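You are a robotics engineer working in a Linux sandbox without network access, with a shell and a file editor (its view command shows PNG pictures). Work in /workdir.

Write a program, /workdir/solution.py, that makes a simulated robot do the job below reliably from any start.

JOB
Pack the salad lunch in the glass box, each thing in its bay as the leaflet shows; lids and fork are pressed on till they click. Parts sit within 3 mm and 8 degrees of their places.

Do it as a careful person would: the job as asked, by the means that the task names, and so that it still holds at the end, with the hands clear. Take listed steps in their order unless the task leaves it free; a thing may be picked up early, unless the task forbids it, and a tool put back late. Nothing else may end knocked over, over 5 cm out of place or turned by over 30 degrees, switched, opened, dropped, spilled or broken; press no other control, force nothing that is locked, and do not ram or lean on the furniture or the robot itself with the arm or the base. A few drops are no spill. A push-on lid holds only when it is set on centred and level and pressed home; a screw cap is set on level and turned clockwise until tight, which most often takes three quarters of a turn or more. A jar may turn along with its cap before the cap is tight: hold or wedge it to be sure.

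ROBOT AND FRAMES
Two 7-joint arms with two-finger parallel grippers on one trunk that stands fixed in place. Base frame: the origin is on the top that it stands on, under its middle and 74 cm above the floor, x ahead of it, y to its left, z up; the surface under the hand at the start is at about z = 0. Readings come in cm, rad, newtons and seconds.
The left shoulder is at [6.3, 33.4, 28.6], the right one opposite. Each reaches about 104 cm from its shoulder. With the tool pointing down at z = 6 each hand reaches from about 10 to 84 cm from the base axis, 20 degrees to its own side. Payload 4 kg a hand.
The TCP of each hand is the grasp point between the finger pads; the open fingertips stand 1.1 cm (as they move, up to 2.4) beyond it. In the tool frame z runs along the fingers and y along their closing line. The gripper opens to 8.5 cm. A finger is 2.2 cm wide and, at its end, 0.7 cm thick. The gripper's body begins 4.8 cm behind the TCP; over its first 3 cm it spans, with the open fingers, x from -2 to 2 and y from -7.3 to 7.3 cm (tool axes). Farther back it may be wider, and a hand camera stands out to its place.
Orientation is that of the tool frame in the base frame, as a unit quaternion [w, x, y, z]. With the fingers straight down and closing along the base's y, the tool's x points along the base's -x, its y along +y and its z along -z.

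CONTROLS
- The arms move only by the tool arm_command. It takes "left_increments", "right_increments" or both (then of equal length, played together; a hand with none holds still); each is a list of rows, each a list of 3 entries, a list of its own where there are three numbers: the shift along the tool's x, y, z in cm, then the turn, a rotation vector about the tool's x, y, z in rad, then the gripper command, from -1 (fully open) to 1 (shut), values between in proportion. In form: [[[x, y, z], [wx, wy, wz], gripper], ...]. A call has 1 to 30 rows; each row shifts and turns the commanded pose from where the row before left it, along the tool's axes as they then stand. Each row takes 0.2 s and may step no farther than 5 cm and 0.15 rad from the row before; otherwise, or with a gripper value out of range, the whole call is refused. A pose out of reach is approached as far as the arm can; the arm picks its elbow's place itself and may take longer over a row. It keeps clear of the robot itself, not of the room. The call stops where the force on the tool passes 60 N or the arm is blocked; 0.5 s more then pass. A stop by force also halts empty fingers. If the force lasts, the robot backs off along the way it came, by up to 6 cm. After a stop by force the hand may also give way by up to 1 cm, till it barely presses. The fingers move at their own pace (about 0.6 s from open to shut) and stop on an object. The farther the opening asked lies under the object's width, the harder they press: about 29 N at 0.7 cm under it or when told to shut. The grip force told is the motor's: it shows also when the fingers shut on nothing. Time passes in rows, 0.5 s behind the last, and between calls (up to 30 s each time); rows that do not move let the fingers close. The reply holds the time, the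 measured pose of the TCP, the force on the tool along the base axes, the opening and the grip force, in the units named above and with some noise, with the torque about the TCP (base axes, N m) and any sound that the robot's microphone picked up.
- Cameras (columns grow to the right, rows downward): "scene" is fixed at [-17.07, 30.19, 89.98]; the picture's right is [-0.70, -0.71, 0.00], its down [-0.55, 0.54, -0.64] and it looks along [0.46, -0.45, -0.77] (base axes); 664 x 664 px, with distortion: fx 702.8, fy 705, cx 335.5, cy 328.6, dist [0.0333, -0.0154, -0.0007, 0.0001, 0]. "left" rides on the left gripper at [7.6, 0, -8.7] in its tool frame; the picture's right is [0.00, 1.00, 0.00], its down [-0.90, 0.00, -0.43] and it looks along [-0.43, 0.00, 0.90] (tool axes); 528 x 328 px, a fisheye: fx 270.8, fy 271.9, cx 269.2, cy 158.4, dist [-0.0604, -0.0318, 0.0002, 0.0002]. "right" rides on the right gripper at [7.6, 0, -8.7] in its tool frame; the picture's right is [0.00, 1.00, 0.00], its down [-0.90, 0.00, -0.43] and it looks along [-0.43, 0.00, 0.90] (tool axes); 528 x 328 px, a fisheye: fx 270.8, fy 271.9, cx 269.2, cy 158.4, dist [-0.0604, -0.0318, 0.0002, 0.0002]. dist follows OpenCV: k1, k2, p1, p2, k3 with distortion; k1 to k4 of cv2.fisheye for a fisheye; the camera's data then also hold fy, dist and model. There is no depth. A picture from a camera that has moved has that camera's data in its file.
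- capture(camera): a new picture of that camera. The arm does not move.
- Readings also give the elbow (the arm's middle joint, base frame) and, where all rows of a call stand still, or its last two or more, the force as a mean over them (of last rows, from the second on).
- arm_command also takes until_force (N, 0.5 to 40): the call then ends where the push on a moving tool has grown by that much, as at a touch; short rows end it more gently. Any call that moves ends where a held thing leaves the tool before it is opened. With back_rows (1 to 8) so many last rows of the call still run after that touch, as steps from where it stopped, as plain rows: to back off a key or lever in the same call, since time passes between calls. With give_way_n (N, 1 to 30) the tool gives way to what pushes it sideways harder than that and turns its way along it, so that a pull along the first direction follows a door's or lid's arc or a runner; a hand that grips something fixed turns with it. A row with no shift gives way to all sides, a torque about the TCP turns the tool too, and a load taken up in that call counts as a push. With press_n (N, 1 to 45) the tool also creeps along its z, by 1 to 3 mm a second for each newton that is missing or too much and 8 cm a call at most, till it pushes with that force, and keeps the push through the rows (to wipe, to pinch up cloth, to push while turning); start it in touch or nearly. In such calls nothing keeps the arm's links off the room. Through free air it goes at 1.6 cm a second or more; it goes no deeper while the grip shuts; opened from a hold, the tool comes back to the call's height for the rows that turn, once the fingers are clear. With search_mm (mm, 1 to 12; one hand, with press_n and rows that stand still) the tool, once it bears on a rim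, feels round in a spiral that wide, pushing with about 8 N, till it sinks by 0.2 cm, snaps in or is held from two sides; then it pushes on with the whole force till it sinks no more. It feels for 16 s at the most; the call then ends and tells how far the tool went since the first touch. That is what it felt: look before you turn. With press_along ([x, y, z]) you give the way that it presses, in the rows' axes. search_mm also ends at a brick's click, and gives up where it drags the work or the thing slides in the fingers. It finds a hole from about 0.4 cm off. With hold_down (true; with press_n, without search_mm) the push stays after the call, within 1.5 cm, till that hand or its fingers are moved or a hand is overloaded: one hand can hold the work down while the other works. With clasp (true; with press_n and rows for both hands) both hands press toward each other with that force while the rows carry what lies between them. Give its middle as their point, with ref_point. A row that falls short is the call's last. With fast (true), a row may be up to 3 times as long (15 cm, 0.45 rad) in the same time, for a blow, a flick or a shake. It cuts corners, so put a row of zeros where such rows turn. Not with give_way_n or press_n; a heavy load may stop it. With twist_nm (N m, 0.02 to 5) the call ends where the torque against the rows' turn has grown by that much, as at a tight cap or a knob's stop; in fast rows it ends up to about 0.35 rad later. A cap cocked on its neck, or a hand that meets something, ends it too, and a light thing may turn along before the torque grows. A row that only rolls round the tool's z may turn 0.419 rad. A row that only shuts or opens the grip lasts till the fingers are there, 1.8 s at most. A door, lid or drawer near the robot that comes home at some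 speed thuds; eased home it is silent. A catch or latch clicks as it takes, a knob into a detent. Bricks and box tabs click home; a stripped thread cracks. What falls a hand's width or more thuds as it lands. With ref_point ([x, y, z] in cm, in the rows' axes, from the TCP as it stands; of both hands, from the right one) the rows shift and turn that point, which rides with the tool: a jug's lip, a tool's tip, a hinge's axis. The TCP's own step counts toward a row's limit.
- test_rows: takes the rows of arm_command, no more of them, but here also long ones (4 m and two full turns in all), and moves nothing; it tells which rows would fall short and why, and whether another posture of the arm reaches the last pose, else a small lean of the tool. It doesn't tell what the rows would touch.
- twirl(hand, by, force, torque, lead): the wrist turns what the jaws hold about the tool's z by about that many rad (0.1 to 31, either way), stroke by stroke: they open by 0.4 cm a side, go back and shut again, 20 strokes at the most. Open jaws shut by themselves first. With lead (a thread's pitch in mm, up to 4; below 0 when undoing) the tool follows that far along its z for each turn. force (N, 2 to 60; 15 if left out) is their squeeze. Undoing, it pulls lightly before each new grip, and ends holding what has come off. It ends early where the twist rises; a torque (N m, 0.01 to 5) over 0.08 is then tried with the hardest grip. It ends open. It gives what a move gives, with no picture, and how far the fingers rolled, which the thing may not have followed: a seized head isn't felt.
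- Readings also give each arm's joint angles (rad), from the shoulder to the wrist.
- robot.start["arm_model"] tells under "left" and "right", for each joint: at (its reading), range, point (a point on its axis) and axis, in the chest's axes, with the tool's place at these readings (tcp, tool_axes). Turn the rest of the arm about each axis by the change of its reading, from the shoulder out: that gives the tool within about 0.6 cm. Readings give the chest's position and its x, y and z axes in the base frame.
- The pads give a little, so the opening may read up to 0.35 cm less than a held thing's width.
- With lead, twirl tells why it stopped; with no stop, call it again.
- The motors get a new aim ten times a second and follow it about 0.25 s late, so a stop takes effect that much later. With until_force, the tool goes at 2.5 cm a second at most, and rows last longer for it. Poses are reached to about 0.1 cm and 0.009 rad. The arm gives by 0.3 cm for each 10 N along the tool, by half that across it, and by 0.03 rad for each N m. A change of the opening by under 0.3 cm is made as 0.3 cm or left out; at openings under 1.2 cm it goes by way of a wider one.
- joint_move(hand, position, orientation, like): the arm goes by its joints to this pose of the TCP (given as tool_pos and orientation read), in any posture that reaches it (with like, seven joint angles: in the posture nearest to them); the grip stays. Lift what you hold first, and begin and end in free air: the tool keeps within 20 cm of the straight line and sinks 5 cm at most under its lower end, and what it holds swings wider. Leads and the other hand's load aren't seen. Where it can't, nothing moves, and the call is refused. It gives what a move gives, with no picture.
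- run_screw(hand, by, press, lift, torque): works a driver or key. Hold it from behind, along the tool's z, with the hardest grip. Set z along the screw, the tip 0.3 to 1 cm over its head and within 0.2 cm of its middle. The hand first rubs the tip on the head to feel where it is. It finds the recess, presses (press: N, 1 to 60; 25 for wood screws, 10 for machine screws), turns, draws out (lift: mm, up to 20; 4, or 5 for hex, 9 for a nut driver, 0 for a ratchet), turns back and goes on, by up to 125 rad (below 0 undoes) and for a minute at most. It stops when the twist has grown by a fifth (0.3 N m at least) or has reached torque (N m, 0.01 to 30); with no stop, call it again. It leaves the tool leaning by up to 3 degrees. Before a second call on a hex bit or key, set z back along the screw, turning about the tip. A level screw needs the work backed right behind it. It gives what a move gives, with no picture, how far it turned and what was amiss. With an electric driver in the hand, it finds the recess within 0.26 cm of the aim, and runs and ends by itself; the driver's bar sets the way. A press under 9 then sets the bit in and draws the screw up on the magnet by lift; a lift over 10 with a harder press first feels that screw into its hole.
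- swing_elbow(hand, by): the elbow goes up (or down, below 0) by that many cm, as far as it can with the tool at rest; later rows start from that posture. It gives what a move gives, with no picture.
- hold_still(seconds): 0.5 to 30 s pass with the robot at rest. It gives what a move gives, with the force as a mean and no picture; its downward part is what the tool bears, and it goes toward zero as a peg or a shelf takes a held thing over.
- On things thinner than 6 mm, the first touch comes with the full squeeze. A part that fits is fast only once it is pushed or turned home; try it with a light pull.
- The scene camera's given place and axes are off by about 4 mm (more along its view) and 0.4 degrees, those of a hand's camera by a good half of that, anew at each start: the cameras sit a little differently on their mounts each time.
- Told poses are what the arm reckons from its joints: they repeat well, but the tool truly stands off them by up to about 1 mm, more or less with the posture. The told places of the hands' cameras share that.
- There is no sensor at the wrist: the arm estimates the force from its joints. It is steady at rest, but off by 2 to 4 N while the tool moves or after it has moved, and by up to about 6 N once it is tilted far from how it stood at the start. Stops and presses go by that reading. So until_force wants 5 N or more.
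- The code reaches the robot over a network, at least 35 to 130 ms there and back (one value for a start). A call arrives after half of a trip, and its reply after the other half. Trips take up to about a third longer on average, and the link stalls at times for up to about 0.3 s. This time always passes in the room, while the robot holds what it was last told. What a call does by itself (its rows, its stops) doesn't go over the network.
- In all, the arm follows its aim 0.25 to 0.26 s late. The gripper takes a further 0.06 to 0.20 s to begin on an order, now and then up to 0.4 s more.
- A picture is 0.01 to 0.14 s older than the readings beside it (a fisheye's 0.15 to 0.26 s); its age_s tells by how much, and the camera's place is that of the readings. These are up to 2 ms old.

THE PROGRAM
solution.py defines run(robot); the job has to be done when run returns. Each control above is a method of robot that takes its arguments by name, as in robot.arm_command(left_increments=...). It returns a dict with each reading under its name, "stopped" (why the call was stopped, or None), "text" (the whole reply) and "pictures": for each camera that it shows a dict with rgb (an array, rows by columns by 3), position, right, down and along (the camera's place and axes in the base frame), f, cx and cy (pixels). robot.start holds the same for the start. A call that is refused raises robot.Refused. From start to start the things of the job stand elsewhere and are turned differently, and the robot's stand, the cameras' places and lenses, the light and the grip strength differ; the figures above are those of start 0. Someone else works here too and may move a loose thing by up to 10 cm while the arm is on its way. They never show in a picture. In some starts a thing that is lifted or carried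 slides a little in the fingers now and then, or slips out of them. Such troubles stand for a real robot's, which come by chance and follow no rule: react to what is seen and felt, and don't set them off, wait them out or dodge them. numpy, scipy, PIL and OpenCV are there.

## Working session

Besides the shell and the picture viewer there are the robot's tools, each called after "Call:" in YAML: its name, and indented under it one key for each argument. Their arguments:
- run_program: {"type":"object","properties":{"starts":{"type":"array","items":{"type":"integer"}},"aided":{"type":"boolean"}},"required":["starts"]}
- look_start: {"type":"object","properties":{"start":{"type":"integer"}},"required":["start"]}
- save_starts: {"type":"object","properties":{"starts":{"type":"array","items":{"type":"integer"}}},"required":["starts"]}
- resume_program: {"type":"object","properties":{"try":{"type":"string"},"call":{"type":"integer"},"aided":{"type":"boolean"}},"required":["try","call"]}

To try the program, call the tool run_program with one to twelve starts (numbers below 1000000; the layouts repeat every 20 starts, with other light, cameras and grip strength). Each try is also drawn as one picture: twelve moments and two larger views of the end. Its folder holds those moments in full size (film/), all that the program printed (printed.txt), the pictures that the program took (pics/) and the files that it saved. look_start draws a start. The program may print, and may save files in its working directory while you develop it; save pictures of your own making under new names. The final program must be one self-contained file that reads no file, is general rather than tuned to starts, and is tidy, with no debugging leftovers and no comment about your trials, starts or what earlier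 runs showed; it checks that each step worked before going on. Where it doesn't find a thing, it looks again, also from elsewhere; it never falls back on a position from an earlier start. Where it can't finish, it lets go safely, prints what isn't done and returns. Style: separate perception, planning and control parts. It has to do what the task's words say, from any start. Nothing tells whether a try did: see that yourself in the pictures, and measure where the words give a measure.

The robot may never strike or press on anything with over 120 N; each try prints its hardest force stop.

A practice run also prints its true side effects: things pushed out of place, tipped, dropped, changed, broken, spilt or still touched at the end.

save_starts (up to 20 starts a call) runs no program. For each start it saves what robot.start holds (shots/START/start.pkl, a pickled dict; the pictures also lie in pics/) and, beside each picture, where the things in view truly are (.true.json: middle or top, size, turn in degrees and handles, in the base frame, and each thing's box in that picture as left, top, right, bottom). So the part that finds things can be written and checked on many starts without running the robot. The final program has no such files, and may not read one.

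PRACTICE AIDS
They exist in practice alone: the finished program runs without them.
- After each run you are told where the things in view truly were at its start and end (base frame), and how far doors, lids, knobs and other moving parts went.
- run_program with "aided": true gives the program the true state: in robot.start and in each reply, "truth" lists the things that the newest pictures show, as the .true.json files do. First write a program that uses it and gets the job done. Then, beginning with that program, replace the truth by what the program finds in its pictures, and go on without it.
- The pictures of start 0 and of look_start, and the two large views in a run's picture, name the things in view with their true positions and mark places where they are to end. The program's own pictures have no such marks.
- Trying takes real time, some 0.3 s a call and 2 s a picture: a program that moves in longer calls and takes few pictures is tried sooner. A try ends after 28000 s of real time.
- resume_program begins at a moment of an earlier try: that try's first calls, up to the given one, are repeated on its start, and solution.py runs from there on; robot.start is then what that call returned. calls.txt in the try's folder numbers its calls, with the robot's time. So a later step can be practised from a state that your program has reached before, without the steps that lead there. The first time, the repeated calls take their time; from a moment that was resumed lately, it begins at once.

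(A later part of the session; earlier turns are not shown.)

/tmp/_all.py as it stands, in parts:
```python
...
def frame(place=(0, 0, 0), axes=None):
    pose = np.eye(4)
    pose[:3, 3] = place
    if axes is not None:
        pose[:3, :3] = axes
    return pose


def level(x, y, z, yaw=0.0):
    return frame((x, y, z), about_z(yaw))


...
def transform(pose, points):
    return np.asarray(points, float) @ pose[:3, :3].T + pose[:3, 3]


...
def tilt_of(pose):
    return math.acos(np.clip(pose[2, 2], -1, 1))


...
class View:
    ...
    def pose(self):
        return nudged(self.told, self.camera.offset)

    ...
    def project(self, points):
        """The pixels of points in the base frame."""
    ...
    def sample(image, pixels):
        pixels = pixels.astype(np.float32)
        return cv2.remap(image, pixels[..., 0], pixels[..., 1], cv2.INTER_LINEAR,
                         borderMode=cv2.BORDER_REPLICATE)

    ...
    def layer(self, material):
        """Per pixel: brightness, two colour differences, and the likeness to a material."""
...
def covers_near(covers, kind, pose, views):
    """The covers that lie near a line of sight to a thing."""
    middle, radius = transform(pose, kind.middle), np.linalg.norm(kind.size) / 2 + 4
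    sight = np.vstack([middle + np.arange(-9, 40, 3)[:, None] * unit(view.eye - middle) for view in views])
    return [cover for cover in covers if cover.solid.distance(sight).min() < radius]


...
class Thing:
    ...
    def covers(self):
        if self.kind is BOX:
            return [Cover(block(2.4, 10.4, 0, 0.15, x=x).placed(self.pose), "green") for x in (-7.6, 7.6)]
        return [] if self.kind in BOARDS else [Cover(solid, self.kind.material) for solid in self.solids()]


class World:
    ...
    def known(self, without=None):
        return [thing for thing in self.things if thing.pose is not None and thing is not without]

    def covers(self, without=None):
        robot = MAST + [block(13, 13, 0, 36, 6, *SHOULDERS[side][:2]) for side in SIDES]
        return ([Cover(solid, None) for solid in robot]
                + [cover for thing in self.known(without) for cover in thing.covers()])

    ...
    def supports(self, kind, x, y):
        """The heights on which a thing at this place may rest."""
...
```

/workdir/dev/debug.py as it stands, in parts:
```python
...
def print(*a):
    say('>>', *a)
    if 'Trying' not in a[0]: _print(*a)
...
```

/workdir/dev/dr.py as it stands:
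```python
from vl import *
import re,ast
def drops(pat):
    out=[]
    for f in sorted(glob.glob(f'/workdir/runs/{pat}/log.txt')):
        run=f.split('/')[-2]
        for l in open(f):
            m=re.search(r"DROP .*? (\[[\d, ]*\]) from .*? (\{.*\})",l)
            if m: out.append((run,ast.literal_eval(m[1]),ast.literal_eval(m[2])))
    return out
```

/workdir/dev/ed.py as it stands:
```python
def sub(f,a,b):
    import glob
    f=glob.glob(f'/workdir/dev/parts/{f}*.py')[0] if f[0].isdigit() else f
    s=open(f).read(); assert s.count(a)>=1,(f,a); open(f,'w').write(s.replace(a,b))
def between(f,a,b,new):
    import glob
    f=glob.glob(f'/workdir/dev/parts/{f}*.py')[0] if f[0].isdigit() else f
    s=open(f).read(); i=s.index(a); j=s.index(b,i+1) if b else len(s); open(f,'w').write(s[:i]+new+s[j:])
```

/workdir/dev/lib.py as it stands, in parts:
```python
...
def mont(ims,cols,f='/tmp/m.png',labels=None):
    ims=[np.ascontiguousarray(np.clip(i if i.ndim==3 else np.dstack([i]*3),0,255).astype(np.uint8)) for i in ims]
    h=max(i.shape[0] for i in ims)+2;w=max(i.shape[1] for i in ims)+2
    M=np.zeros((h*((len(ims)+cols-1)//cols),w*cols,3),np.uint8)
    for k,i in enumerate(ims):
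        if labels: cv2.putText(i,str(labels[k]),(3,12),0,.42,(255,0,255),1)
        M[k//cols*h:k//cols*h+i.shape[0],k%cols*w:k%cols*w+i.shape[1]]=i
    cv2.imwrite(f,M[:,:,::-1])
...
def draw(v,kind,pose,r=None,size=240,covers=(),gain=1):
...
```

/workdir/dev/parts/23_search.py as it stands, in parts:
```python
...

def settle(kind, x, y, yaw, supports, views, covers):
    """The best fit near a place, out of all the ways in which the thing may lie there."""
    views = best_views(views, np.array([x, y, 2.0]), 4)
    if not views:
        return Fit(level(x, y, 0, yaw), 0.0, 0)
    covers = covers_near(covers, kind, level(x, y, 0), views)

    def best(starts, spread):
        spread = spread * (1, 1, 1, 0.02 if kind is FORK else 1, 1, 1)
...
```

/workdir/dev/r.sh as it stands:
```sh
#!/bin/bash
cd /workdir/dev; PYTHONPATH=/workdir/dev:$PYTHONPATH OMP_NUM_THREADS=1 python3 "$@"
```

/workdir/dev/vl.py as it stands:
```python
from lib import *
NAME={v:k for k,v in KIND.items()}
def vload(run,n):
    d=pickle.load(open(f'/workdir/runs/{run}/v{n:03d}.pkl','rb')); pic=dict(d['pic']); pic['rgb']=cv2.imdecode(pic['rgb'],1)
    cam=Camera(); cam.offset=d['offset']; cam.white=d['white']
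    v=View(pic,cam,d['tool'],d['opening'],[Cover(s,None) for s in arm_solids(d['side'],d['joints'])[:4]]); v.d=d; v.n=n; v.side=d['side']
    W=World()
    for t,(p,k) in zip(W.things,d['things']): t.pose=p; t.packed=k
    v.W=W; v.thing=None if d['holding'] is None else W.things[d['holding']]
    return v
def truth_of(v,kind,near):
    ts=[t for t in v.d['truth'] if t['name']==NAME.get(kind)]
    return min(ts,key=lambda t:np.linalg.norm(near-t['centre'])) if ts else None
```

View /tmp/m.png

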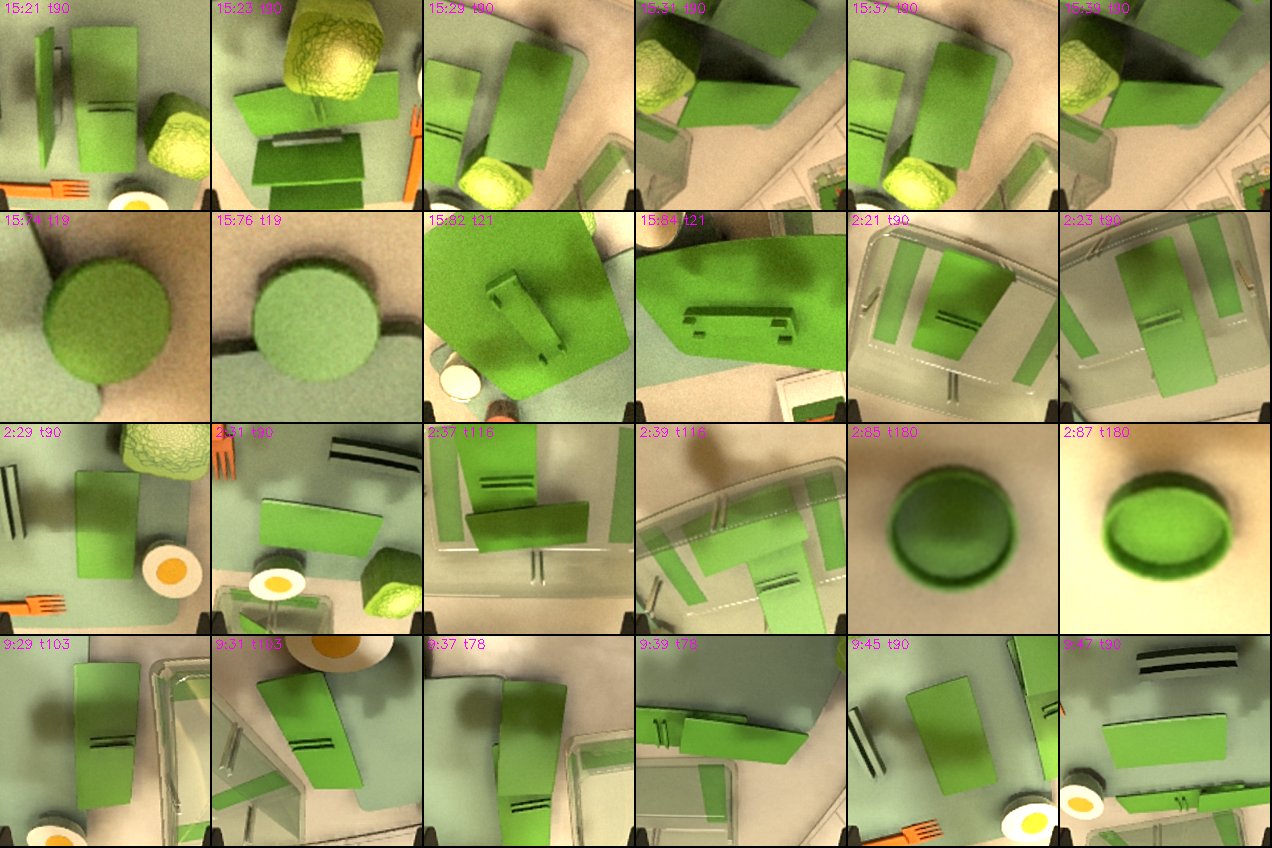

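```bash
cd /workdir/dev; cp -r parts /tmp/parts_0830; cat > /tmp/e.py <<'E'
from ed import *
sub('23','def settle(','''def unexplained(view, material, covers):
    """Per pixel: 1 where it shows the material, -1 where not, and 0 where something known is."""
    free = view.clear.copy()
    for cover in covers:
        corners = cover.solid.corners()
        if ((corners - view.eye) @ view.pose[:3, 2]).min() > 1:
            cv2.fillConvexPoly(free, cv2.convexHull(np.rint(view.project(corners)).astype(np.int32)), 0)
    return cv2.GaussianBlur((2 * view.layer(material)[..., 3] - 1) * free, (0, 0), 1.5)


def tumbled_poses(kind, x, y, floor, views, covers, count=6):
    """Poses, at any slant, in which a flat thing fills a patch of its colour. Found by hill climbing."""
    across = 1 + int(kind.size[2] > kind.size[1])
    spans, rng = np.eye(3)[[0, across]] * kind.size / 2, np.random.default_rng(0)
    grid = np.array(list(itertools.product(np.linspace(-1, 1, 7), (-1, 0, 1))))
    rim = np.array([(a, b) for a in np.linspace(-0.9, 0.9, 5) for b in (-1, 1)]
                   + [(a, b) for a in (-1, 1) for b in (-0.7, 0, 0.7)])
    halves = kind.size[[0, across]] / 2
    points = np.vstack([grid * (1 - 0.35 / halves), rim * (1 + (abs(rim) == 1) * 0.7 / halves)]) @ spans
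    weights = np.r_[np.full(len(grid), 1 / len(grid)), np.full(len(rim), -0.7 / len(rim))]
    maps = [unexplained(view, kind.material, covers) for view in views]

    def merits(places, turns):
        placed = places[:, None] + points @ turns.as_matrix().transpose(0, 2, 1)
        sunk = np.maximum(floor - 0.2 - placed[:, :len(grid), 2].min(1), 0)
        return sum(view.sample(each, view.project(placed)) @ weights for view, each in zip(views, maps)) / len(views) - sunk

    number, kept, brood = 4000, 48, 16
    places = (x, y, floor) + rng.uniform((-3, -3, 0), (3, 3, 2 + kind.size[0] / 4), (number, 3))
    rolls = rng.uniform(-math.pi / 2, math.pi / 2, number) if across == 2 else rng.normal(0, 0.25, number)
    turns = Rotation.from_euler("xyz", np.c_[rolls, rng.normal(0, 0.25, number), rng.uniform(0, math.pi, number)])
    best = np.argsort(-merits(places, turns))[:kept]
    for stride in np.geomspace(0.9, 0.15, 12):
        steps = rng.normal(0, stride, (kept * brood, 6)) * (np.arange(kept * brood) % brood > 0)[:, None]
        best = np.repeat(best, brood)
        places, turns = places[best] + steps[:, :3], turns[best] * Rotation.from_rotvec(steps[:, 3:] / (3, halves[0], halves[0]))
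        scores = merits(places, turns)
        best = np.arange(kept) * brood + scores.reshape(kept, brood).argmax(1)
    return [frame(places[index], turns[index].as_matrix()) @ frame(-kind.middle)
            for index in best[np.argsort(-scores[best])][:count]]


def settle(''')
E
./r.sh /tmp/e.py; cat > t20.py <<'E'
from dr import *
ims=[];lab=[]
L=drops('021*')+[('020_start12',[32,33,34,35],None),('020_start3',[34,35,36,37],None)]
rng=np.random.default_rng(1)
for run,ns,t in L:
    vs=[vload(run,n) for n in ns]; W=vs[0].W
    if t is None:
        kind=SHORT_DIVIDER if '12' in run else LONG_DIVIDER; t=truth_of(vs[0],kind,np.array([36,33,1.]))
        th=min((x for x in W.known() if x.kind is kind),key=lambda x:math.dist(x.middle,t['centre'])); th.pose=None
    kind=KIND[t['name']]
    if kind.size[0]<8: continue
    c=np.array(t['centre']); x,y=c[:2]+rng.normal(0,1.2,2); cov=covers_near(W.covers(),kind,level(x,y,0),vs); t0=time.time()
    ps=tumbled_poses(kind,x,y,min(W.supports(kind,x,y)),vs,cov); t1=time.time()
    fs=[fit(kind,p@level(0,0,0,tu),vs,cov,LOOSE) for p in ps for tu in kind.turns]; f=max(fs,key=lambda f:f.score)
    print(run[9:],ns[0],kind.name,[round(q.score,2) for q in fs],(transform(f.pose,kind.middle)-c).round(2),round(tilt_of(f.pose)/DEG),t['tilt'],f'{t1-t0:.1f}+{time.time()-t1:.1f}s')
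    v=vs[0]; ims.append(draw(v,kind,f.pose,size=250,covers=cov,gain=150/np.median(v.rgb[100:250,150:400]))); lab.append(f'{run[9:]}:{ns[0]}')
mont(ims,5,labels=lab)
E
./r.sh t20.py
```

```text
15 21 long divider [0.57, 0.57, 0.57, 0.57, 0.57, 0.57] [-0.06 -0.07  0.07] 91 90 0.2+0.1s
15 29 short divider [0.49, 0.5, 0.5, 0.49, 0.49, 0.49] [0.01 0.06 0.05] 92 90 0.2+0.1s
15 37 short divider [0.53, 0.53, 0.53, 0.54, 0.53, 0.54] [0.08 0.04 0.23] 96 90 0.2+0.1s
15 82 box lid [0.63, 0.62, 0.62, 0.63, 0.62, 0.63] [-0.04 -0.19  0.07] 21 21 0.2+0.1s
15 90 fork [0.39, 0.58, 0.41, 0.73, 0.41, 0.74, 0.41, 0.73, 0.37, 0.73, 0.38, 0.58] [-0.06 -0.   -0.02] 5 0 0.2+0.4s
2 21 long divider [0.62, 0.62, 0.62, 0.62, 0.62, 0.62] [ 0.09 -0.19  0.12] 91 90 0.2+0.1s
2 29 short divider [0.64, 0.64, 0.64, 0.64, 0.64, 0.64] [0.08 0.2  0.16] 90 90 0.2+0.1s
2 37 short divider [0.6, 0.59, 0.59, 0.59, 0.59, 0.59] [-0.11  0.01 -0.12] 66 116 0.2+0.1s
2 96 fork [0.42, 0.68, 0.43, 0.68, 0.39, 0.68, 0.4, 0.57, 0.4, 0.58, 0.42, 0.58] [ 0.02 -0.02  0.04] 5 0 0.2+0.4s
9 29 long divider [0.68, 0.68, 0.68, 0.68, 0.68, 0.68] [-0.01  0.22  0.13] 101 103 0.2+0.1s
9 37 short divider [0.47, 0.47, 0.47, 0.47, 0.47, 0.46] [0.08 0.15 0.37] 101 78 0.2+0.1s
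9 45 short divider [0.59, 0.61, 0.59, 0.59, 0.59, 0.59] [0.05 0.03 0.07] 90 90 0.2+0.1s
9 96 box lid [0.89, 0.89, 0.89, 0.89, 0.89, 0.89] [ 0.1   0.09 -0.05] 0 0 0.2+0.1s
12 32 short divider [0.66, 0.66, 0.66, 0.66, 0.66, 0.66] [-0.06  0.11  0.13] 90 90 0.2+0.1s
3 34 long divider [0.75, 0.75, 0.75, 0.75, 0.75, 0.75] [-0.09  0.05 -0.05] 10 10 0.2+0.1s
```

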